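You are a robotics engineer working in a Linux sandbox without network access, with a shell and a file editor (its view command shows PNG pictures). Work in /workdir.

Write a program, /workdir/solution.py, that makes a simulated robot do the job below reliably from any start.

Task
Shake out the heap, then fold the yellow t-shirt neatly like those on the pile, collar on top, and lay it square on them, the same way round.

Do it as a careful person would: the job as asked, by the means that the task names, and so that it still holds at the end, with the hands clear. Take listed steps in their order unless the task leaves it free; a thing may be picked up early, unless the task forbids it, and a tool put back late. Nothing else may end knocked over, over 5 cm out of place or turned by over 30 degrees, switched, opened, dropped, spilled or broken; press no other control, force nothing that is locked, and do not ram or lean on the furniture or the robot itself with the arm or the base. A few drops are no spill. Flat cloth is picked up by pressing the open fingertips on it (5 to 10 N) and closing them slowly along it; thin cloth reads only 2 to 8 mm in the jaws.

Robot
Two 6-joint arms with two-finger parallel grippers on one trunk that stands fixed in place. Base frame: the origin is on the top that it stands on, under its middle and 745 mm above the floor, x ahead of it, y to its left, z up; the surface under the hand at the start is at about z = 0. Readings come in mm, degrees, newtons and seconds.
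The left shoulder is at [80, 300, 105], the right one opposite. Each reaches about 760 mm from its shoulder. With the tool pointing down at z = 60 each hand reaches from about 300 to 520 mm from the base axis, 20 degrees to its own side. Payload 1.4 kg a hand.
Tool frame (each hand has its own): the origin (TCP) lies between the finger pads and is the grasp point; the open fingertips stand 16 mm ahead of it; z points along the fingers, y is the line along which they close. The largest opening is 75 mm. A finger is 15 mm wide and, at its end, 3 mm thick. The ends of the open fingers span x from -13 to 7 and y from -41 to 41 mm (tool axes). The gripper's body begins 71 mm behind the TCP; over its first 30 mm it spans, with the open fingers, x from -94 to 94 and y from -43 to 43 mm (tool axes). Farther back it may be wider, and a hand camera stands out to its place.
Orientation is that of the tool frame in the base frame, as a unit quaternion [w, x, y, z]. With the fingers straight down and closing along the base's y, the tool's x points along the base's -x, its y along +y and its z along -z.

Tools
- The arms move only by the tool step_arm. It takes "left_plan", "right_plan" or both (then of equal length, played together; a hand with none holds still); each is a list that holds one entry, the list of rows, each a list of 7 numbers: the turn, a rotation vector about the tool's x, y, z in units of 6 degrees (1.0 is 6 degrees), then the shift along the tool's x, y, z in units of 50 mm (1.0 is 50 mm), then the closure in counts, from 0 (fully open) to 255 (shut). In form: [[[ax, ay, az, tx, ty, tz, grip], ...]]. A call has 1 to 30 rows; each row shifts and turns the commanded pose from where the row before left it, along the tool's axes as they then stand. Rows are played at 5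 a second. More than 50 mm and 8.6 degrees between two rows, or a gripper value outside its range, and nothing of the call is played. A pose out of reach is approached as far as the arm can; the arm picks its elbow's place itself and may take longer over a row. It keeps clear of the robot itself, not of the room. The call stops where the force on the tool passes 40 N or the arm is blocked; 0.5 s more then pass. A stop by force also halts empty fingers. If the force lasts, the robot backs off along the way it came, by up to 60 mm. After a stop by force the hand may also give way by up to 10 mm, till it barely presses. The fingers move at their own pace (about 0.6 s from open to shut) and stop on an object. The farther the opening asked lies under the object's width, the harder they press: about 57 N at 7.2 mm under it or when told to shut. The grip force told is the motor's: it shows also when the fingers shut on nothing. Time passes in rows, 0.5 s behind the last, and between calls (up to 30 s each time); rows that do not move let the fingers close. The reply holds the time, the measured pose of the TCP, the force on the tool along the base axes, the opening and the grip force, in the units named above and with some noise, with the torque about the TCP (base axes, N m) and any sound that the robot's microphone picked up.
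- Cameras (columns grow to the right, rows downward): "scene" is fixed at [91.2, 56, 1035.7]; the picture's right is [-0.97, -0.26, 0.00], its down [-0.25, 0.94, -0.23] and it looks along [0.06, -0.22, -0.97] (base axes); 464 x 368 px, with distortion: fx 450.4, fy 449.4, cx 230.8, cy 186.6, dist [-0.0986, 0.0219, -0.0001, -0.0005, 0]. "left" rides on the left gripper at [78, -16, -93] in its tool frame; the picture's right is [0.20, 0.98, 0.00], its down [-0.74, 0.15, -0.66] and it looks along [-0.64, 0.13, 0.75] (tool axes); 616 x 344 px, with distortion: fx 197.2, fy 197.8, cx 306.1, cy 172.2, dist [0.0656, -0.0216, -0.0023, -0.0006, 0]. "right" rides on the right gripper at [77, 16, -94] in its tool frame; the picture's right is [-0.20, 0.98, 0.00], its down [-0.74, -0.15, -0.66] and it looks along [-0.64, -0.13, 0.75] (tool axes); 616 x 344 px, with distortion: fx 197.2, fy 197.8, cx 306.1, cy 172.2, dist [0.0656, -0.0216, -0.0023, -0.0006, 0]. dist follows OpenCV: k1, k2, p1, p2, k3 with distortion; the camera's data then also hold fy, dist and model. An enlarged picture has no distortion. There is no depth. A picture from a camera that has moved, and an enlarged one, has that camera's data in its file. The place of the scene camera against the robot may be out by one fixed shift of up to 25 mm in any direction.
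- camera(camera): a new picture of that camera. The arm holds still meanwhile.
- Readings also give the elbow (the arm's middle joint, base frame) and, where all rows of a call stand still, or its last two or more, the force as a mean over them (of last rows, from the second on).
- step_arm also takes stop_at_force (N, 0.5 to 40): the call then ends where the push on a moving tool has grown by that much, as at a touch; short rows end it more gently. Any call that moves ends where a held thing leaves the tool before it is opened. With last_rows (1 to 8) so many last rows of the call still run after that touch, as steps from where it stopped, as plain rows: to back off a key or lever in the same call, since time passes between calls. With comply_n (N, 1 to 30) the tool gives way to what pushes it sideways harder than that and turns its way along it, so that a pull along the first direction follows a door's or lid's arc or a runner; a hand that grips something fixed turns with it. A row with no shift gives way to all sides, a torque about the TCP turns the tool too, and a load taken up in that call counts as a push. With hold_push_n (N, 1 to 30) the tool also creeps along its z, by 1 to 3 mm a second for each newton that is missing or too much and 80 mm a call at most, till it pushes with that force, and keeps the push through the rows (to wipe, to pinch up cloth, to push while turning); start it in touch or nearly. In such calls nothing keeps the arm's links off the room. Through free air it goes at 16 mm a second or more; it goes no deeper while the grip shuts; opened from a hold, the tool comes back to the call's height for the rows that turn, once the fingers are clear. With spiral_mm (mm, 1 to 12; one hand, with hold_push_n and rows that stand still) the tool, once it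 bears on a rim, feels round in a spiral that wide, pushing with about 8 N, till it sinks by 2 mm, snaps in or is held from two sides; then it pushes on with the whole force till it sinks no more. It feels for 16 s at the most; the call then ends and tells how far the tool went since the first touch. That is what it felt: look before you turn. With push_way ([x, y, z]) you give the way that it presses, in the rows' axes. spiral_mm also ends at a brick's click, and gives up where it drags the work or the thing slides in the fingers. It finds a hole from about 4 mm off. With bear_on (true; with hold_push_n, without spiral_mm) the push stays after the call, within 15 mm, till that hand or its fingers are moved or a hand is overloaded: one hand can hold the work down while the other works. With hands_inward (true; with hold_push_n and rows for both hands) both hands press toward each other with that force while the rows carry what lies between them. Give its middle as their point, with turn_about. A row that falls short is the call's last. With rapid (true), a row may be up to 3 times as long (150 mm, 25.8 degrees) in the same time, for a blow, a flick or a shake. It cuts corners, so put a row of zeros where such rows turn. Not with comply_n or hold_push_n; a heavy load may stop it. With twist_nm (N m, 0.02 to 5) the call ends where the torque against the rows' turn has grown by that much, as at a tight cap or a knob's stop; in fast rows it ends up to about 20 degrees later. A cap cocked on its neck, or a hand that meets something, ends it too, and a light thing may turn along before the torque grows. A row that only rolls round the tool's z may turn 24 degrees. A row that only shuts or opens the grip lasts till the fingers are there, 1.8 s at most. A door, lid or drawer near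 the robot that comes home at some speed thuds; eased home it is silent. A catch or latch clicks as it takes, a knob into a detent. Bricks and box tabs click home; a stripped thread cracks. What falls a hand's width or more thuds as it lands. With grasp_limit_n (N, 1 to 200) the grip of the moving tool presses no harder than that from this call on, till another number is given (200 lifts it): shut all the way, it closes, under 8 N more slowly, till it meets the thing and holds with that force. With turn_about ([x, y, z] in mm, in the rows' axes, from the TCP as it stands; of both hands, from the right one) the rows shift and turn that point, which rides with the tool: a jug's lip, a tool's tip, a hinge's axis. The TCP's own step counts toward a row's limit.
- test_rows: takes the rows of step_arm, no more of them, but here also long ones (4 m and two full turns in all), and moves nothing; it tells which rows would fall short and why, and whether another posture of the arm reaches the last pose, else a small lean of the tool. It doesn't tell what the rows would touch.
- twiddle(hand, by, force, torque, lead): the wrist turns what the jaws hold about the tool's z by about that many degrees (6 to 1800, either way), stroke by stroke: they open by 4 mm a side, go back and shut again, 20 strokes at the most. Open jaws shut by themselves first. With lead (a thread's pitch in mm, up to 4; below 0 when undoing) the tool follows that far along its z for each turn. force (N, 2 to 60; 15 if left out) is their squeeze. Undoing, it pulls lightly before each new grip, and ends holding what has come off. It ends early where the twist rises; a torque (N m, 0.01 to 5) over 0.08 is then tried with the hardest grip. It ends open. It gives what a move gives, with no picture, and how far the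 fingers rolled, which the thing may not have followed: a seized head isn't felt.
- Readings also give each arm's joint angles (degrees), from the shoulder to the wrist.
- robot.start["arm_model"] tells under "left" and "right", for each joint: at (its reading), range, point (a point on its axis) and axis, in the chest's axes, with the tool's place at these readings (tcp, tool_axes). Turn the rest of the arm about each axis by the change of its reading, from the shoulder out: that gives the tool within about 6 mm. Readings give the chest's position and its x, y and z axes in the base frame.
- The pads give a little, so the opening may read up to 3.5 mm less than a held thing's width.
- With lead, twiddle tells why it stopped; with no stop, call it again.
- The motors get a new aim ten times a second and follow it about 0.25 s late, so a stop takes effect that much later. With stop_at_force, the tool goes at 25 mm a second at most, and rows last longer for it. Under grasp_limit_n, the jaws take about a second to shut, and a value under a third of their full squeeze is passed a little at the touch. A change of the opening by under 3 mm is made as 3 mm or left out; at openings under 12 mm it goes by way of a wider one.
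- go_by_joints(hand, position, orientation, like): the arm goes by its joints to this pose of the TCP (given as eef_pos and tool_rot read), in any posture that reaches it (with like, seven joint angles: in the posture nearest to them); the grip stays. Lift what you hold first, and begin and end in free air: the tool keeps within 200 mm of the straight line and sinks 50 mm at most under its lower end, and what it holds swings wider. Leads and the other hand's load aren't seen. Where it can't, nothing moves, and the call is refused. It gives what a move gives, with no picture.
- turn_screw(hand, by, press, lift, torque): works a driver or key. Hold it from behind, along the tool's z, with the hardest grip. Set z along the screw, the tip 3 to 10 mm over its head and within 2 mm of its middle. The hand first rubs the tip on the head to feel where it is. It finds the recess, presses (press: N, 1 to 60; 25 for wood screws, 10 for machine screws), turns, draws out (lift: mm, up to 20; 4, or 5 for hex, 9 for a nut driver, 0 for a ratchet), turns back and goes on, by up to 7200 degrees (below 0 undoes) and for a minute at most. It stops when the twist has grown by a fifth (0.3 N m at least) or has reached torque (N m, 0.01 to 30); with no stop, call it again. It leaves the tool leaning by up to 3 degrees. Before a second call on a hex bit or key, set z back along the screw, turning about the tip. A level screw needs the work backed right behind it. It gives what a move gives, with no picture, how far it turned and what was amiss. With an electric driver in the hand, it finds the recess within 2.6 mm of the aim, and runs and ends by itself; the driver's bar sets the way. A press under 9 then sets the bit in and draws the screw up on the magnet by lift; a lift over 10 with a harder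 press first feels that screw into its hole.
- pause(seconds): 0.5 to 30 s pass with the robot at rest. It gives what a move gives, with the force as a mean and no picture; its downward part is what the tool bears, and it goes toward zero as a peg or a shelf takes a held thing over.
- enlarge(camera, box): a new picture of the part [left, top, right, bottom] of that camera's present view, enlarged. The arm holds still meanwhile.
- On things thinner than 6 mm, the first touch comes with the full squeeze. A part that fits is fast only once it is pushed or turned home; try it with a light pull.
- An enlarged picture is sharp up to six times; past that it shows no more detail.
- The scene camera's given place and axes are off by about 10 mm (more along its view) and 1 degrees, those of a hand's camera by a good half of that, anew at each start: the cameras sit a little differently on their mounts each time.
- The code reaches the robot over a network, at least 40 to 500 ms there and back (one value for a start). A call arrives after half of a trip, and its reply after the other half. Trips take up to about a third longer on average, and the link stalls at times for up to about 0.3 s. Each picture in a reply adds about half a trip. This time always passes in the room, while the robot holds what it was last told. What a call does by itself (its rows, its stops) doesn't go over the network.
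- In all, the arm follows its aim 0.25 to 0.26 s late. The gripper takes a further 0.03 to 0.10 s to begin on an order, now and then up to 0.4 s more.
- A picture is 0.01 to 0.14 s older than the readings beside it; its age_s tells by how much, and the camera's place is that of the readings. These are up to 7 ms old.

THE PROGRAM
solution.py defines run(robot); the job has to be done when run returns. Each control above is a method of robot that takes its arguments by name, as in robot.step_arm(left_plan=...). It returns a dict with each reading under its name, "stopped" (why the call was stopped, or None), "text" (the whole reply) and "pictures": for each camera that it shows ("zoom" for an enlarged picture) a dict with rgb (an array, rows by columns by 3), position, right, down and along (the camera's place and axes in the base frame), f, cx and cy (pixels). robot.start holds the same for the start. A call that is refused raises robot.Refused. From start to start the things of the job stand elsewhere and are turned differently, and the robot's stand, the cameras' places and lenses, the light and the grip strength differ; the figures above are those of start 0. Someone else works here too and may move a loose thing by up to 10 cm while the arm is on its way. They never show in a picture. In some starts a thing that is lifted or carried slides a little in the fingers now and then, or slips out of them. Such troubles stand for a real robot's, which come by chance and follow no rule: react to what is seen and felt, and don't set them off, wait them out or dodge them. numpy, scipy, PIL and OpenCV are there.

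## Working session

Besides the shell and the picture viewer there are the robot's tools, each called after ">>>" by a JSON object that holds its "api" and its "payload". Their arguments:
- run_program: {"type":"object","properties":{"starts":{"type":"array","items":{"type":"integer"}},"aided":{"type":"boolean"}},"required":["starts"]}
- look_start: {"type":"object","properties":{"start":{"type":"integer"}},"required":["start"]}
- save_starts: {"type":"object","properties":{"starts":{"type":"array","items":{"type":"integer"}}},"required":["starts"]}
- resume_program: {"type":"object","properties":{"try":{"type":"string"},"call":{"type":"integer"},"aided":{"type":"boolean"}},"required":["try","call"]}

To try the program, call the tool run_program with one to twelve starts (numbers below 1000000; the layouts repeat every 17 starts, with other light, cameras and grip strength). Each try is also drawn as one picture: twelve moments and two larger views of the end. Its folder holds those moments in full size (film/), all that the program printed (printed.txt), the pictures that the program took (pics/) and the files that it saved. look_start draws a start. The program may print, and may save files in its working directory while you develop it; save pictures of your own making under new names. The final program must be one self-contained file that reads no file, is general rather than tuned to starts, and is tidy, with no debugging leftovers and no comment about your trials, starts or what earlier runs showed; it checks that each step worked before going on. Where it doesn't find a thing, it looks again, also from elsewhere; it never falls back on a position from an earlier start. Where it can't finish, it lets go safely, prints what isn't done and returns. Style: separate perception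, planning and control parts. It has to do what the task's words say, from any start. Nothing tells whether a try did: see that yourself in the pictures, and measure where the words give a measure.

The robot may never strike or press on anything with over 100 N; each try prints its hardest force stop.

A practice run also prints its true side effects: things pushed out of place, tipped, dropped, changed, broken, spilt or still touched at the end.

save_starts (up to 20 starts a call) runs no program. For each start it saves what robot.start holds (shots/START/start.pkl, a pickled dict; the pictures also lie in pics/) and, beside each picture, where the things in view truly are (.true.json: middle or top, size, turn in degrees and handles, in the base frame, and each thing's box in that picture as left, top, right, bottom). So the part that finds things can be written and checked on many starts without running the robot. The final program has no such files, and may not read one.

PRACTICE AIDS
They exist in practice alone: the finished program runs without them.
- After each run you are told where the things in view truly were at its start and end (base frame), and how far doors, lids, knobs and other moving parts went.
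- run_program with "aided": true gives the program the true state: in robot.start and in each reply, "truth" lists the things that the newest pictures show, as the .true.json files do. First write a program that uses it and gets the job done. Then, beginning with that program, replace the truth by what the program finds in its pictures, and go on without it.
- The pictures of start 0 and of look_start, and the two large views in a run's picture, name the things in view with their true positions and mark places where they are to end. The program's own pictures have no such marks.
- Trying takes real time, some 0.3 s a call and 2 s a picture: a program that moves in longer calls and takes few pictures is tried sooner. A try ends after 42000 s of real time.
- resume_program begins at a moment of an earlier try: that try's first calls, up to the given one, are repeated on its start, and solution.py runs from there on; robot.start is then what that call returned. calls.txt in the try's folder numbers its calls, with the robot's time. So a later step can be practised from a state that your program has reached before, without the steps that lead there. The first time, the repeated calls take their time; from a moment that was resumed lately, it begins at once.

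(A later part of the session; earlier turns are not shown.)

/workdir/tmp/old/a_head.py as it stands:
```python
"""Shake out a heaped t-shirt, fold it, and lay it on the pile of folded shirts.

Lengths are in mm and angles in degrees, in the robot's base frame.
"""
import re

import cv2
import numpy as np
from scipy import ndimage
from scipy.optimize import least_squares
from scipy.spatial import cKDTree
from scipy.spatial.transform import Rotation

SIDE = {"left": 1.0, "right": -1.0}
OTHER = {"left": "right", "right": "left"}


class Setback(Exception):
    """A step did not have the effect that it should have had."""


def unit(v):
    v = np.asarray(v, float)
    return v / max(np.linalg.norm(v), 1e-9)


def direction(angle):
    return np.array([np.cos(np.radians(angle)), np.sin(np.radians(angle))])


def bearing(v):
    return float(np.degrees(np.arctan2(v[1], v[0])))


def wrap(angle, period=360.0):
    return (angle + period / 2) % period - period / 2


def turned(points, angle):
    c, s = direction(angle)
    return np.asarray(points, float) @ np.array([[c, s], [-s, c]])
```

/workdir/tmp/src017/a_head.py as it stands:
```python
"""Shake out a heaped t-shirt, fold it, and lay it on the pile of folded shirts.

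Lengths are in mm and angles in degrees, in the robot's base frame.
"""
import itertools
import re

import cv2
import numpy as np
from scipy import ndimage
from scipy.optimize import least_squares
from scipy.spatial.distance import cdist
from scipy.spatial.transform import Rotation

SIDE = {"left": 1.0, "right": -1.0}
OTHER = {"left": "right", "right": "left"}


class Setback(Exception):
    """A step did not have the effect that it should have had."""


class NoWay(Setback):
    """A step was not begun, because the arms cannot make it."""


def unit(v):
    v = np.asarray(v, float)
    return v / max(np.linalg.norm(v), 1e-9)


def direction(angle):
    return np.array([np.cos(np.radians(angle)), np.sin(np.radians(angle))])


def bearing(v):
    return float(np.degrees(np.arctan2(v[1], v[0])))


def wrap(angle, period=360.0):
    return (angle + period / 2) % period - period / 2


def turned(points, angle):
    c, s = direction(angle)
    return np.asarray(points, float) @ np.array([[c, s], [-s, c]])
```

```bash
cd /workdir && cat src/c_reach.py
```

```text
from a_head import *
# =============================================================================
# Planning: the arms' reach and paths
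# =============================================================================
# A pose is (x, y, z, spin, lean_x, lean_y): the tool points down, is spun about the
# vertical, and is then leant so that the fingers point towards (lean_x, lean_y).

UPPER_ARM, FOREARM, FOREARM_OFFSET, WRIST_LINK = 264.0, 245.0, 60.0, 74.0
TOOL_LENGTH, TOOL_OFFSET, FINGERTIP = 166.3, 44.0, 16.0
SHOULDER_HEIGHT, SHOULDER_OFFSET = 105.0, 20.0
JOINT_LIMITS = np.array([[-140.0, -60.0, 0.0, -85.5, -78.0, -115.0], [140.0, 115.0, 170.0, 85.5, 78.0, 115.0]])
UP = np.array([0.0, 0.0, 1.0, 0.0, 0.0, 0.0])
LEAN_STEP = 6.0
LEANS = np.stack(np.meshgrid(*[np.arange(-120.0, 121.0, LEAN_STEP)] * 2, indexing="ij"), -1)


def foot(hand):
    return np.array([60.0, 300.0 * SIDE[hand]])


def pose(xy, z, spin, tilt=0.0):
    """A pose whose fingers close along a level line, tilted about that line."""
    return np.array([xy[0], xy[1], z, spin, *(tilt * direction(spin))])


def tool_axes(poses):
    poses = np.asarray(poses, float)
    flat = poses.reshape(-1, 6)
    spin = np.radians(flat[:, 3])
    down = np.zeros((len(flat), 3, 3))
    down[:, 0, 0], down[:, 1, 0] = -np.cos(spin), -np.sin(spin)
    down[:, 0, 1], down[:, 1, 1] = -np.sin(spin), np.cos(spin)
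    down[:, 2, 2] = -1.0
    lean = Rotation.from_rotvec(np.c_[flat[:, 5], -flat[:, 4], np.zeros(len(flat))], degrees=True)
    return (lean.as_matrix() @ down).reshape(poses.shape[:-1] + (3, 3))


def on_tips(poses):
    """The poses moved back so that the fingertips, not the TCP, are at their points."""
    poses = np.array(poses, float)
    axes = tool_axes(poses)
    poses[..., :3] -= FINGERTIP * axes[..., 2]
    poses[..., 2] += 5.5 * abs(axes[..., 2, 0])
    return poses


def tips_of(poses):
    return poses[..., :3] + FINGERTIP * tool_axes(poses)[..., 2]


def pose_from_axes(position, axes, near_spin):
    lean = unit(axes[:2, 2]) * np.degrees(np.arccos(np.clip(-axes[2, 2], -1, 1)))
    down = Rotation.from_rotvec([-lean[1], lean[0], 0.0], degrees=True).as_matrix() @ axes
    return np.array([*position, near_spin + wrap(bearing(-down[:2, 0]) - near_spin), *lean])


def dot(a, b):
    return np.einsum("...i,...i", a, b)


def arm_plane(swing):
    """The level directions along and across the arm, and a function for the directions in its plane."""
    out = np.stack([np.cos(swing), np.sin(swing), np.zeros_like(swing)], -1)
    across = np.stack([-out[..., 1], out[..., 0], out[..., 2]], -1)
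    return out, across, lambda angle: np.sin(angle)[..., None] * out + np.cos(angle)[..., None] * UP[:3]


def joint_angles(hand, tcp, axes):
    """Inverse kinematics: the six joint angles in radians, and the room left to full stretch and to the arm's axis."""
    x, y, z = axes[..., 0], axes[..., 1], axes[..., 2]
    rel = tcp - TOOL_OFFSET * x - TOOL_LENGTH * z - [*foot(hand), SHOULDER_HEIGHT]
    swing = np.arctan2(rel[..., 1], rel[..., 0])
    out, across, ray = arm_plane(swing)
    pitch = np.arctan2(-z[..., 2], dot(z, out))
    radius = np.hypot(rel[..., 0], rel[..., 1])
    r, h = radius - SHOULDER_OFFSET - WRIST_LINK * np.cos(pitch), rel[..., 2] + WRIST_LINK * np.sin(pitch)
    span, fore = np.hypot(r, h), np.hypot(FOREARM, FOREARM_OFFSET)
    bend = np.arccos(np.clip((span**2 - UPPER_ARM**2 - fore**2) / (2 * UPPER_ARM * fore), -1, 1))
    shoulder = np.arctan2(r, h) - np.arctan2(fore * np.sin(bend), UPPER_ARM + fore * np.cos(bend))
    elbow = bend + np.arctan2(FOREARM_OFFSET, FOREARM)
    back = ray(pitch)
    angles = [swing, shoulder, elbow, pitch - shoulder - elbow + np.pi / 2, np.arcsin(np.clip(dot(z, across), -1, 1)),
              np.arctan2(dot(y, back), -dot(x, back))]
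    return np.stack(angles, -1), np.minimum((UPPER_ARM + fore - 5 - span) / 2, (radius - 70) / 4)


def linkage(hand, angles):
    """Forward kinematics: the TCP, the tool's axes, and the centres of balls that cover the arm."""
    swing, shoulder, elbow, nod, yaw, roll = np.moveaxis(angles, -1, 0)
    out, across, ray = arm_plane(swing)
    base = np.array([*foot(hand), SHOULDER_HEIGHT])
    joint = base + SHOULDER_OFFSET * out + UPPER_ARM * ray(shoulder)
    along, ahead, back = ray(shoulder + elbow), ray(shoulder + elbow + nod), ray(shoulder + elbow + nod - np.pi / 2)
    bar = joint + FOREARM_OFFSET * ray(shoulder + elbow - np.pi / 2)
    wrist = bar + FOREARM * along + WRIST_LINK * ahead
    yaw, roll = yaw[..., None], roll[..., None]
    z, aside = np.cos(yaw) * ahead + np.sin(yaw) * across, np.cos(yaw) * across - np.sin(yaw) * ahead
    x, y = np.sin(roll) * aside - np.cos(roll) * back, np.cos(roll) * aside + np.sin(roll) * back
    tcp = wrist + TOOL_OFFSET * x + TOOL_LENGTH * z
    balls = [joint, bar + 54 * along, bar + 140 * along, bar + FOREARM * along, wrist + 65 * back, wrist,
             tcp - TOOL_OFFSET * x - 100 * z, tcp + 78 * x - 16 * SIDE[hand] * y - 93 * z, tcp - 20 * x - 45 * z,
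             (base + joint) / 2]
    return tcp, np.stack([x, y, z], -1), np.stack(balls, -2)


def offset_tool(hand, tcp, axes, offsets):
    """Where the tool is when each joint is turned on by its offset."""
    angles = joint_angles(hand, tcp, axes)[0]
    moved, turned_axes, _ = linkage(hand, angles + offsets)
    return tcp + moved - linkage(hand, angles)[0], turned_axes


BALL_RADII = np.array([57.0, 50.0, 42.0, 48.0, 44.0, 40.0, 58.0, 30.0, 38.0, 48.0])
ARM_GAP = 22.0
HAND_BALLS, HAND_RADII, CAMERA_BALL = slice(6, 9), np.array([60.0, 30.0, 55.0]), 7


def resample(path, ticks):
    return np.stack([np.interp(ticks, np.arange(len(path)), column) for column in path.T], 1)


class Cell:
    """The space that the arms keep to: off the wall ahead, the mast, and the wall and shelf at the sides."""
    FRONT, BACK, FLANK = 630.0, -170.0, 425.0
    EAVES, HEADROOM = 188.0, np.array([400.0, 388.0, 378.0, 372.0, 362.0, 362.0, 345.0, 380.0, 365.0, 400.0])

    def __init__(self):
        self.open_side = 0.0
        self.offsets = {hand: np.zeros(6) for hand in SIDE}

    def clearance(self, hand, balls):
        x, y, z = balls[..., 0], balls[..., 1], balls[..., 2]
        aside = np.where(y * self.open_side > 0, 0.0, abs(y)) + BALL_RADII
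        room = np.minimum.reduce([
            self.FRONT - x - BALL_RADII, x - BALL_RADII - self.BACK, self.FLANK - aside,
            np.maximum(self.EAVES - aside, self.HEADROOM - z), np.hypot(x, y) - BALL_RADII - 35.0, z - BALL_RADII + 8.0])
        grip = balls[..., HAND_BALLS, :]
        x, y, z = grip[..., 0], grip[..., 1], grip[..., 2]
        base = np.array([*foot(hand), 105.0])
        upper = balls[..., :1, :] - base
        share = np.clip(((grip - base) * upper).sum(-1) / (upper**2).sum(-1), 0, 1)
        beyond_plate = np.maximum(abs(np.stack([x, abs(y), z], -1) - [60.0, 300.0, 0.0]) - [36.0, 100.0, 20.0], 0)
        own = np.minimum.reduce([
            np.linalg.norm(grip - base - share[..., None] * upper, axis=-1) - 72.0,
            np.hypot(np.hypot(x - 60.0, abs(y) - 300.0), np.maximum(z - 105.0, 0)) - 76.0,
            np.linalg.norm(beyond_plate, axis=-1) - 38.0,
            np.hypot(np.maximum(np.hypot(x, y) - 55.0, 0), np.maximum(z - 30.0, 0)) - 35.0]) - HAND_RADII
        return np.minimum(room.min(-1), own.min(-1))

    def strain(self, hand, poses, other=None):
        """0 where a pose is comfortable, 1 at the edge of what is allowed, and more beyond it."""
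        angles, room = joint_angles(hand, poses[..., :3], tool_axes(poses))
        motors = np.degrees(angles - self.offsets[hand])
        room = np.minimum(room, np.minimum(motors - JOINT_LIMITS[0], JOINT_LIMITS[1] - motors).min(-1))
        balls = linkage(hand, angles)[2]
        gap = self.clearance(hand, balls)
        if other is not None:
            centres, radii = other
            square = ((balls**2).sum(-1)[..., None] + (centres**2).sum(-1)[..., None, :]
                      - 2 * balls @ np.swapaxes(centres, -1, -2))
            between = np.sqrt(np.maximum(square, 0)) - BALL_RADII[:, None] - radii
            gap = np.minimum(gap, between.min((-1, -2)) - ARM_GAP)
        return np.maximum(np.maximum(1 - room / 5.0, 1 - gap / 10.0), 0.0)

    @staticmethod
    def obstacle(hand, poses):
        return linkage(hand, joint_angles(hand, poses[..., :3], tool_axes(poses))[0])[2], BALL_RADII

    def choices(self, hand, tip, spin, slack=(0, 0), cants=(0.0,), lean=(0.0, 0.0), sweep=0.0):
        """Poses with the fingertips at a point that can also be moved by `sweep` along the line of closing.

        Gives pairs of poses, before and after that, and their costs, cheapest first. A cant raises one of the fingers.
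        """
        heading = bearing(tip[:2] - foot(hand))
        spins, tilt, cant = np.reshape(np.meshgrid(spin + np.arange(min(slack), max(slack) + 1, 9), range(-52, 45, 8), cants), (3, -1))
        leans = tilt * direction(spins) + cant * direction(spins + 90)
        poses = on_tips(np.c_[np.tile(tip, (len(spins), 1)), spins, leans.T])
        pairs = np.stack([poses, poses + np.pad(sweep * direction(spins + 90).T, ((0, 0), (0, 4))) - 4 * UP], 1)
        strain = self.strain(hand, pairs).max(1)
        cost = (4 * strain**2 + 1.5 * np.minimum(self.strain(hand, pairs[:, 1] + 70 * UP), 1) + ((spins - spin) / 27)**2
                + ((poses[:, 4:] - lean)**2).sum(1) / 40**2 + ((spins - heading) / 110)**2)
        order = [k for k in np.argsort(cost) if strain[k] < 0.85 and abs(spins[k] - heading) < 160]
        return pairs[order], cost[order]

    def gaps(self, lefts, rights):
        """The gap between the arms for each pose of the left hand with each pose of the right one."""
        others = self.obstacle("right", rights)[0].reshape(-1, 3)
        return np.array([(cdist(balls, others).reshape(len(balls), len(rights), -1) - BALL_RADII[:, None, None] - BALL_RADII)
                         .min((0, 2)) for balls in self.obstacle("left", lefts)[0]])

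    def matches(self, choices, now):
        """Ways to pick one pose for each hand with the arms clear of each other, as (cost, poses), cheapest first."""
        both = {hand: choices.get(hand, (np.tile(now[hand], (1, 2, 1)), np.zeros(1))) for hand in SIDE}
        (lefts, left_cost), (rights, right_cost) = both.values()
        if not len(lefts) or not len(rights):
            return []
        gap = np.minimum(*(self.gaps(lefts[:, k], rights[:, k]) for k in (0, 1)))
        cost = np.where(gap > ARM_GAP + 3, left_cost[:, None] + right_cost + np.maximum(2.5 - gap / 20, 0), np.inf)
        best = zip(*np.unravel_index(np.argsort(cost, axis=None)[:40], cost.shape))
        return [(cost[i, j], {hand: both[hand][0][k, 0] for hand, k in zip(SIDE, (i, j)) if hand in choices})
                for i, j in best if np.isfinite(cost[i, j])]

    def lean_path(self, hand, path, firm, other):
        """Leans the tool along a path as little as is needed; `firm` marks poses to be kept as they are."""
        if self.strain(hand, path, other).max() < 0.7:
            return path
        shape = LEANS.shape[:2]
        effort = (LEANS**2).sum(-1) / 900.0
        steps = [(i, j) for i in (-1, 0, 1) for j in (-1, 0, 1)]
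        pinned = np.flatnonzero(firm)
        total, trace = np.zeros(shape), []
        for k, p in enumerate(path):
            trial = np.broadcast_to(p, shape + (6,)).copy()
            trial[..., 4:] += LEANS
            usable = abs(LEANS).max(-1) <= LEAN_STEP * abs(pinned - k).min()
            usable &= (np.linalg.norm(trial[..., 4:], axis=-1) < 112) & (trial[..., 4:] @ unit(p[:2] - foot(hand)) > -45)
            usable |= effort == 0
            strain = self.strain(hand, trial[usable], (other[0][k], other[1]))
            cost = np.full(shape, 1e9)
            cost[usable] = effort[usable] + 10 * strain**2 + 300 * np.maximum(strain - 0.8, 0)
            padded = np.pad(total, 1, constant_values=1e12)
            options = np.stack([padded[1 + i:1 + i + shape[0], 1 + j:1 + j + shape[1]] + 1.0 * (i * i + j * j)
                                for i, j in steps])
            trace.append(options.argmin(0))
            total = cost + options.min(0)
        node, leans = np.unravel_index(total.argmin(), shape), []
        for came in trace[::-1]:
            leans.append(LEANS[node])
            node = tuple(np.add(node, steps[came[node]]))
        rough, smooth = path.copy(), path.copy()
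        rough[:, 4:] += leans[::-1]
        smooth[:, 4:] += ndimage.gaussian_filter1d(np.array(leans[::-1]), 1.2, axis=0, mode="nearest")
        fine = (self.strain(hand, smooth, other) < np.maximum(self.strain(hand, rough, other), 0.8)) & ~firm
        return np.where(fine[:, None], smooth, rough)

    def worst_strain(self, now, paths):
        """The highest strain on the paths, not counting a strain that they start with and ease."""
        worst = 0.0
        for hand, path in paths.items():
            strain = self.strain(hand, path, self.obstacle(OTHER[hand], paths.get(OTHER[hand], now[OTHER[hand]])))
            eased = np.flatnonzero(strain <= 0.9)
            worst = max(worst, strain[eased[0] if len(eased) else -1:].max(), 2 * (strain.max() - max(strain[0], 0.5)))
        return worst

    def plan(self, now, keys, firm_keys=(), step=16.0):
        """Fine paths through each moving hand's key poses, where the keys lie on them, and their worst strain."""
        keys = {hand: np.vstack([now[hand], *way]) for hand, way in keys.items()}
        counts = np.ceil(np.maximum(spacing(keys, step, step / 2), 1e-3))
        marks = np.r_[0, np.cumsum(counts)].astype(int)
        ticks = np.arange(marks[-1] + 1)
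        firm = np.isin(ticks, [0, *marks[1:][list(firm_keys)]])
        paths = {hand: np.tile(now[hand], (len(ticks), 1)) for hand in SIDE}
        for hand, way in keys.items():
            paths[hand] = resample(way, np.interp(ticks, marks, np.arange(len(marks))))
        order = sorted(keys, key=lambda hand: SIDE[hand] * self.open_side)
        for hand in order:
            other = paths[OTHER[hand]]
            first_of_two = len(order) == 2 and hand == order[0]
            obstacle = (other[:, None, :3], np.array([55.0])) if first_of_two else self.obstacle(OTHER[hand], other)
            paths[hand] = self.lean_path(hand, paths[hand], firm, obstacle)
        if len(order) == 2 and self.worst_strain(now, paths) > 1.0:
            for hand in order:
                paths[hand] = self.lean_path(hand, paths[hand], firm, self.obstacle(OTHER[hand], paths[OTHER[hand]]))
        paths = {hand: paths[hand] for hand in keys}
        return paths, marks, self.worst_strain(now, paths)

    def rows(self, now, keys, firm_keys, pace, turn_pace):
        """Clear paths with one pose a row, or None. `pace` is in mm a row: one value, or one for each key."""
        for step in (16.0, 7.0):
            paths, marks, strain = self.plan(now, keys, firm_keys, step)
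            if strain <= 1.0:
                break
        else:
            return None
        for slowing in (1.0, 0.6, 0.35):
            ticks = [0.0]
            for first, last, speed in zip(marks, marks[1:], np.broadcast_to(pace, len(marks) - 1)):
                part = {hand: path[first:last + 1] for hand, path in paths.items()}
                length = np.r_[0, np.cumsum(spacing(part, speed, turn_pace) + 1e-9)] / slowing
                ticks += list(first + np.interp(np.linspace(0, length[-1], max(int(length[-1] + 0.95), 1) + 1)[1:],
                                                length, np.arange(len(length))))
            coarse = {hand: resample(path, ticks) for hand, path in paths.items()}
            between = {hand: resample(path, np.arange(0, len(path) - 0.9, 0.25)) for hand, path in coarse.items()}
            if self.worst_strain(now, between) <= 1.1:
                return coarse
        return paths

    def hop(self, now, targets, height, detour):
        keys = {}
        for hand, target in targets.items():
            first, last = (p + max(height - p[2], 0.0) * UP for p in (now[hand], target))
            middle = (first + last) / 2
            middle[:2] += detour * ([420.0, 130.0 * SIDE[hand]] - middle[:2])
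            keys[hand] = [first, middle, last, target]
        fresh = [k for k in range(4) if k == 3 or (detour or k != 1) and any(
            abs(way[k] - (way[3] if k else now[hand])).max() > 1 for hand, way in keys.items())]
        return self.rows(now, {hand: [way[k] for k in fresh] for hand, way in keys.items()}, [-1], 85.0, 20.0)

    def route(self, now, targets, height):
        """Legs that bring empty hands to their targets, together or one after the other, or None."""
        for level, detour in ((height, 0.0), (0.7 * height, 0.0), (height, 1.0), (0.7 * height, 0.7), (0.0, 0.0), (0.0, 0.7)):
            paths = self.hop(now, targets, level, detour)
            if paths is not None:
                return [paths]
        for hand in targets if len(targets) == 2 else ():
            first = self.route(now, {hand: targets[hand]}, height)
            second = first and self.route({**now, hand: targets[hand]}, {OTHER[hand]: targets[OTHER[hand]]}, height)
            if second:
                return first + second
        return None


def spacing(paths, pace, turn_pace):
    """How many rows each step of these simultaneous paths takes."""
    steps = np.array([np.diff(path, axis=0) for path in paths.values()])
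    return np.maximum(np.linalg.norm(steps[..., :3], axis=-1) / pace,
                      np.linalg.norm(steps[..., 3:], axis=-1) / turn_pace).max(0)
```

```bash
cd /workdir && cat src/i_plans.py
```

```text
from c_reach import *
from g_shirt import *
# =============================================================================
# Planning: grips, and the courses along which the cloth is carried
# =============================================================================
# A move is (grip, course); a course lists the fingertips' x, y and z and how far the cloth has been turned.

CORNER_INSET, END_DEPTH, OVERHANG, STROKE_ROOM = 18.0, 28.0, 13.0, 20.0
V = dict(hem=2, side=1, z=6)  # DEV
ARC = np.array([(0.08, 0.3), (0.3, 0.62), (0.5, 0.7), (0.7, 0.6), (0.92, 0.22), (1.0, 0.0)])


class Grip:
    """A pinch whose fingertips come down on both sides of `point` and meet there."""
    sweep, dip = 0.0, 0.0

    def __init__(self, point, outward, opening=42.0, slack=(-45, 45)):
        self.point, self.outward, self.opening, self.slack = np.asarray(point, float), unit(outward), opening, slack

    def spins(self, hand):
        heading = bearing(self.point - foot(hand))
        return [heading + wrap(bearing(self.outward) + quarter - heading) for quarter in (90, -90)]

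    def sense(self, spin):
        return np.sign(direction(spin + 90) @ self.outward)

    def choices(self, cell, hand, spin):
        return cell.choices(hand, np.array([*self.point, 0.0]), spin, self.slack, [-self.dip * self.sense(spin)],
                            sweep=self.sweep * self.sense(spin))

    def landing(self, closed):
        """The pose in which the open fingers come down, for the pose in which they end."""
        aside = self.sweep * self.sense(closed[3]) * direction(closed[3] + 90)
        return closed + np.r_[aside, self.sweep * np.radians(self.dip), np.zeros(3)]


class Scoop(Grip):
    """A grip that takes all layers at an edge: one finger holds them down, the other sweeps in along the table."""

    def __init__(self, edge, outward, layers=2, depth=33.0, slack=(-36, 36)):
        super().__init__(edge - depth * unit(outward), outward, depth + 15.0, slack)
        self.sweep, self.dip = self.opening / 2, 1.2 * layers


def by_hand(grips):
    return dict(zip(SIDE, sorted(grips, key=lambda grip: -grip.point[1])))


def outer_grips(cloth):
    """Grips at the sharp tips that stick out farthest to the left and to the right."""
    tips = cloth.tips(45)
    tips = sorted(tips[:max(sum(share < 0.345 for _, _, share in tips), 2)], key=lambda tip: tip[0][1])
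    return by_hand(Grip(point - 11 * outward, outward) for point, outward, _ in (tips[0], tips[-1]))


def hem_grips(cloth, frame):
    grips, tips = [], [tip[0] for tip in cloth.tips(25)]
    for side in (1, -1):
        corner, outward = frame.place([0, side * HALF_WIDTH]), frame.way([-1, side])
        near = [tip for tip in tips if np.linalg.norm(tip - corner) < 28]
        corner = near[0] if near else cloth.edge(corner, outward)
        down, aside = frame.way([-1, 0]), frame.way([0, side])
        if V['hem'] == 1:
            grips.append(Scoop(corner, outward, 2, 24.0))
        if V['hem'] in (2, 4):
            flank = cloth.edge(corner - 22 * down, aside, 3.0)
            grips.append(Scoop(cloth.edge(flank - 12 * aside, down, 3.0), down, 2, 21.0 if V['hem'] == 2 else 16.0, (9 * side, -27 * side)))
        if V['hem'] == 3:
            hem = cloth.edge(corner - 26 * aside, down, 3.0)
            grips.append(Scoop(cloth.edge(hem - 9 * down, aside, 3.0), aside, 2, 26.0, (-9 * side, 18 * side)))
    return by_hand(grips)


def curls(cloth, frame):
    """Where the fingers have to spread to roll out the hem, if it has curled back at its corners."""
    down, found = frame.way([-1, 0]), []
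    for v in (HALF_WIDTH - 28, 28 - HALF_WIDTH):
        short = frame.local(cloth.edge(frame.place([20, v]), down))[0]
        if short > 15:
            found.append(Scoop(frame.place([min(2 * short - 48, 25), v]), down, 2.5, 60.0, (-18, 18)))
    return found


def fold_line_grips(cloth, frame, side, inset):
    """Grips at the hem and at the shoulder, on the line along which that side is folded."""
    up = frame.way([1, 0])
    hem = cloth.edge(frame.place([0, side * (SIDE_FOLD - 2)]), -up, 3.0)
    shoulder = cloth.edge(frame.place([407, side * (SIDE_FOLD + 10)]), up, 3.0)
    return (Grip(hem + 12 * up, frame.way([0, side]), 48.0, (-18, 18)) if V['side'] == 1 else Scoop(hem, -up, 2, 20.0),
            Grip(shoulder - inset * up, frame.way([-0.35, side])))


def fold_over(grip, target, z):
    """The move that carries a grip over the line halfway to its target."""
    share, rise = ARC.T[:, :, None]
    way = target - grip.point
    return grip, np.hstack([grip.point + share * way, rise * np.linalg.norm(way) / 2 + share * z, 0 * share])


def side_fold(cloth, frame, side):
    """The moves that fold in what lies beyond one side's fold line, at the sleeve and nearest to the hem."""
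    (u, v), outward, moves = (frame.local(cloth.outline) * [1, side]).T, frame.way([0, side]), []
    for upper in (True, False):
        zone = u > CROSS_FOLD + 15 if upper else u < CROSS_FOLD - 45
        reach = v[zone].max(initial=0)
        overhang = reach - SIDE_FOLD
        if overhang > (OVERHANG if upper else OVERHANG / 2):
            tip = u[zone & (v > reach - min(40, 0.4 * overhang))]
            at = (tip.min() + tip.max()) / 2
            edge = cloth.edge(frame.place([at if upper else min(at, tip.min() + 22), side * reach]), outward)
            grip = Scoop(edge, outward, 2, np.clip(0.5 * overhang, 18, 30))
            held = frame.local(grip.point)
            line = min(SIDE_FOLD + 5, side * held[1] - 18) if upper else SIDE_FOLD - 11
            moves.append(fold_over(grip, frame.place([held[0], 2 * side * line - held[1]]), 13.0))
    return moves


def end_grips(cloth, frame, end, layers):
    """Grips at both corners of the folded shirt's lower end, which is at about u = `end`."""
    grips, outward = [], frame.way([-1, 0])
    for side in (1, -1):
        flank = frame.local(cloth.edge(frame.place([end + 30, side * SIDE_FOLD]), frame.way([0, side])))[1]
        v = side * (np.clip(side * flank, SIDE_FOLD - 12, SIDE_FOLD + 15) - CORNER_INSET)
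        grips.append(Scoop(cloth.edge(frame.place([end, v]), outward), outward, layers, END_DEPTH, (27 * side, -63 * side)))
    return grips


def cross_fold(cloth, frame):
    """The moves that lay the hem over to the shoulders."""
    grips = end_grips(cloth, frame, 0.0, 4)
    held = frame.local([grip.point for grip in grips])
    return [fold_over(grip, frame.place([2 * (CROSS_FOLD - 4) - u, v - held[:, 1].mean()]), 19.0)
            for grip, (u, v) in zip(grips, held)]


def stacking(cloth, frame, pile):
    """The moves that lift the folded shirt by its fold and lay it on the pile, its other face up."""
    grips = end_grips(cloth, frame, CROSS_FOLD, 8)
    held = frame.local([grip.point for grip in grips])
    middle, turn = held.mean(0), wrap(pile.heading + 180 - frame.heading)
    end = (middle[0] + CROSS_FOLD + END_DEPTH) / 2
    lift = [(*frame.place(middle + [ahead, 0]), z, 0) for ahead, z in ((8, 35), (55, 125), (90, 255))]
    lay = [(*pile.place([end + ahead, 0]), PILE_TOP + z, turn)
           for ahead, z in ((230, 205), (225, 155), (130, 105), (50, 52), (0, 22))]
    course = np.vstack([lift, np.linspace(lift[-1], lay[0], 5)[1:-1], lay])
    return [(grip, course + [(*turned([0, v - middle[1]], frame.heading + angle), 0, 0) for angle in course[:, 3]])
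            for grip, (_, v) in zip(grips, held)]


def sequence(*stages):
    return {hand: [stage[hand] for stage in stages] for hand in stages[0]}


def pinches(cell, now, grips):
    """For each way round of the hands, the poses in which they can make their grips, as (cost, poses), cheapest first."""
    ways = [[(hand, grip.choices(cell, hand, spin)) for spin in grip.spins(hand)] for hand, grip in grips.items()]
    return [cell.matches(dict(choices), now) for choices in itertools.product(*ways)]


def along_course(hand, closed, end, course):
    """Poses along a course, changing evenly from the one at the pinch to the one at its end."""
    travel = np.cumsum(np.linalg.norm(np.diff(np.vstack([closed[:3], course[:, :3]]), axis=0), axis=1))
    total, poses = course[-1, 3], []
    for (*point, turn), share in zip(course[:-1], travel / travel[-1]):
        heading = bearing(point[:2] - foot(hand))
        spin = (1 - share) * (closed[3] + turn) + share * (end[3] + turn - total)
        lean = (1 - share) * turned(closed[4:], turn) + share * turned(end[4:], turn - total)
        poses.append([*point, np.clip(spin, heading - 104, heading + 104), *lean])
    return np.vstack([on_tips(poses), end])


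def carries(cell, now, moves, pace):
    """Ways to make one move, or two at once, best first, as (grips, poses at the pinch, paths, courses) by hand."""
    options = []
    for hands in itertools.permutations(SIDE, len(moves)):
        grips, courses = (dict(zip(hands, part)) for part in zip(*moves))
        for found in pinches(cell, now, grips):
            for cost, closed in found[:21:20]:
                choices = {}
                for hand, (*tip, turn) in ((hand, courses[hand][-1]) for hand in hands):
                    sense = grips[hand].sense(closed[hand][3])
                    cants = sense * np.array([20, 0, -18, -36])
                    choices[hand] = cell.choices(hand, np.array(tip), closed[hand][3] + turn, (-27, 27), cants,
                                                 20 * turned(grips[hand].outward, turn), -sense * STROKE_ROOM)
                options += [(cost + more, grips, courses, closed, end) for more, end in cell.matches(choices, now)[:1]]
    for cost, grips, courses, closed, end in sorted(options, key=lambda option: option[0])[:4]:
        keys = {hand: along_course(hand, closed[hand], end[hand], courses[hand]) for hand in grips}
        paths = cell.rows({**now, **closed}, keys, [-1], pace, 15)
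        cell.last_cost = cost  # DEV
        if paths:
            yield grips, closed, paths, courses


# =============================================================================
# Planning: holding the shirt up and laying it out
# =============================================================================

HANG_HEIGHT = 455.0


class Lay(NamedTuple):
    """How cloth that hangs `length` from the hands is laid out; y and slant count towards the pile's side."""
    length: float
    x: float
    y: float
    stroke: float
    slant: float = 0.0
    shakes: int = 0
    sweep: float = 50.0
    pace: float = 55.0
    widest: float = 0.0


BY_CUFFS = Lay(280, 210, 20, stroke=120, shakes=2, pace=70, widest=490)
BY_HEM = Lay(400, 178, 0, stroke=170, slant=5.0)
BY_SIDE = Lay(228, 240, 25, stroke=150, sweep=140)


def holding(hand, xy, z, spin, under_shelf):
    """A pose for holding cloth: the higher and farther out it is, the more the tool leans."""
    heading, radius = bearing(xy - foot(hand)), np.linalg.norm(xy - foot(hand))
    lean = np.interp(z, [0, 140, 330, 460], [np.interp(radius, [160, 280, 520, 650], [-12, 16, 16, 45]), 45, 85, 100])
    if under_shelf:
        heading = np.interp(z, [200, 400], [heading, SIDE[hand] * np.interp(xy[1] * SIDE[hand], [-50, 120], [-15, 20])])
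    roll = np.interp(z, [100, 350], [100, 70])
    return on_tips([*xy, z, heading + np.clip(spin - heading, -roll, roll), *(lean * direction(heading))])


class Hang:
    """Both hands holding the cloth, their fingertips `span` apart."""

    def __init__(self, cell, span, spins):
        self.cell, self.span, self.spins = cell, span, spins

    def pair(self, middle, z, turn=0.0):
        return {hand: holding(hand, middle + side * self.span / 2 * direction(90 + turn), z, self.spins[hand] + turn,
                              side != self.cell.open_side) for hand, side in SIDE.items()}

    def aside(self, widest=0.0):
        """The y of the hands' middle that keeps them from under the shelf."""
        return self.cell.open_side * max(widest / 2 - 118, self.span / 2 - 110)

    def aloft(self, x, z, widest=0.0):
        return self.pair([x, self.aside(widest)], z)

    def laying(self, now, lay):
        """Paths that shake the cloth, lower its edge to the table, and lay it out by drawing the hands back."""
        side = self.cell.open_side
        shaking = [self.aloft(575, z) for z in (max(lay.length, 370), 460) * lay.shakes]
        for more, inward in ((0, 0), (15, 0), (15, 15), (30, 15), (50, 25), (80, 35)):
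            x, stages = lay.x + more, []
            for ahead, z in ((620, max(lay.length + 35, 400)), (620, lay.length + 14), (620 - lay.sweep, lay.length - 18),
                             (min(x + 200, 600 - lay.sweep), 158), (x + 55, 42), (x, V['z'])):
                y = lay.y - inward + (ahead - x) * np.tan(np.radians(lay.slant))
                stages.append(self.pair([ahead, side * (max(y, side * self.aside()) if z > 295 else y)], z, side * lay.slant))
            paths = self.cell.rows(now, sequence(*shaking, *stages), (), [120] * len(shaking) + [25, 40, 35] + [lay.pace] * 3, 24)
            if paths:
                return paths
        raise Setback("no way to lay the shirt down")


def lifts(cell, now, grips, widest):
    """Ways to hold the cloth up by two grips, best first, as (grips, poses at the pinch, paths, hang)."""
    between = grips["left"].point - grips["right"].point
    middle, turn = grips["left"].point - between / 2, wrap(90 - bearing(between))
    options = []
    for found in pinches(cell, now, grips):
        ranked = []
        for cost, closed in found:
            spins = {hand: np.clip(closed[hand][3] + turn, -35 * side - 85, -35 * side + 85) for hand, side in SIDE.items()}
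            ranked.append((cost + sum(((spins[hand] - closed[hand][3] - turn) / 60)**2 for hand in SIDE), closed, spins))
        options += sorted(ranked, key=lambda option: option[0])[:25:8]
    for _, closed, spins in sorted(options, key=lambda option: option[0])[:8]:
        hang = Hang(cell, max(np.linalg.norm(between) + (-15 if widest else 16), 180), spins)
        raised = {hand: p + 55 * UP for hand, p in closed.items()}
        for x, z in ((480, 255), (410, 145)):
            places = np.linspace([*middle, 55, -turn], [x, middle[1] / 2, z, -turn / 3], 2 + int(abs(turn) / 40))[1:]
            stages = [hang.pair(place[:2], *place[2:]) for place in places]
            paths = cell.rows(closed, sequence(raised, *stages, hang.aloft(535, 330), hang.aloft(565, HANG_HEIGHT, widest)),
                              (), 85, 22)
            if paths:
                yield grips, closed, paths, hang


# =============================================================================
# Planning: looking at the pile and sliding it
# =============================================================================

PILE_RADIUS, BOARD = 150.0, np.array([270.0, 220.0])


def viewing_poses(cell, hand, point):
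    """Poses in which the hand's camera has the whole pile in view, the steepest view first."""
    heading, radius = bearing(point - foot(hand)), np.linalg.norm(point - foot(hand))
    grid = np.reshape(np.meshgrid(radius + np.arange(-160, 41, 20), range(170, 291, 20), range(-20, 31, 5)), (3, -1)).T
    poses = np.array([pose(foot(hand) + r * direction(heading), z, heading, tilt) for r, z, tilt in grid])
    sight = [*point, PILE_TOP] - cell.obstacle(hand, poses)[0][:, CAMERA_BALL]
    out, down = sight[:, :2] @ direction(heading), -sight[:, 2]
    cut_off = np.maximum(down * np.tan(np.radians(grid[:, 2])) - out + PILE_RADIUS, 0)
    cost = out / down + (cut_off / 40)**2
    fine = cell.strain(hand, poses) < 0.3
    return poses[fine][np.argsort(cost[fine])][:30:5]


def pile_places(cloth, frame, home):
    """Places beside the folded shirt to which the pile could be slid, best first."""
    side = np.sign(home.origin[1])
    heading = home.heading - wrap(home.heading, 180) + 6
    corners = FOLDED_MIDDLE + BOARD / 2 * [[1, 1], [1, -1], [-1, 1], [-1, -1]]
    for x, turn in itertools.product((390, 415, 365), (0, 12, -12, 24)):
        edge = (cloth.outline[:, 1] * side).max() - (Frame([x, 0], heading + turn, FOLDED_MIDDLE).place(corners)[:, 1] * side).min()
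        yield Frame([x, side * max(edge + 22, 240)], heading + turn, FOLDED_MIDDLE)


def sliding(cell, hand, start, goal, z):
    """Poses that press on the pile's middle and take it from one frame to another, round the front of the arm's foot."""
    first, last = start.place(FOLDED_MIDDLE), goal.place(FOLDED_MIDDLE)
    outer = max(first, last, key=lambda point: abs(point[1]))
    corner = [np.clip(290.0, outer[0], max(first[0], last[0])), outer[1]]
    travel = np.r_[0, np.cumsum(np.linalg.norm(np.diff([first, corner, last], axis=0), axis=1) + 1e-6)]
    shares = np.linspace(0, 1, 2 + int(travel[-1] / 45))
    points = resample(np.array([first, corner, last]), np.interp(shares * travel[-1], travel, range(3)))
    turn, options = wrap(goal.heading - start.heading), []
    for spin in bearing(points.mean(0) - foot(hand)) + np.arange(-60, 61, 30):
        found = [cell.choices(hand, np.array([*point, z]), spin + (share - 0.5) * turn) for point, share in zip(points, shares)]
        if all(len(poses) for poses, _ in found):
            options.append((sum(costs[0] for _, costs in found), np.array([poses[0, 0] for poses, _ in found])))
    if not options:
        raise Setback("no way to slide the pile")
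    keys = min(options, key=lambda option: option[0])[1]
    rows = np.r_[0, np.cumsum(spacing({hand: keys}, 22.0, 6.0) + 1e-6)]
    ticks = np.r_[0.0, 0.08, 0.16, 0.28, 0.5, np.linspace(min(1, rows[-1]), rows[-1], 1 + int(rows[-1]))]
    return resample(keys, np.interp(ticks, rows, range(len(keys))))
```

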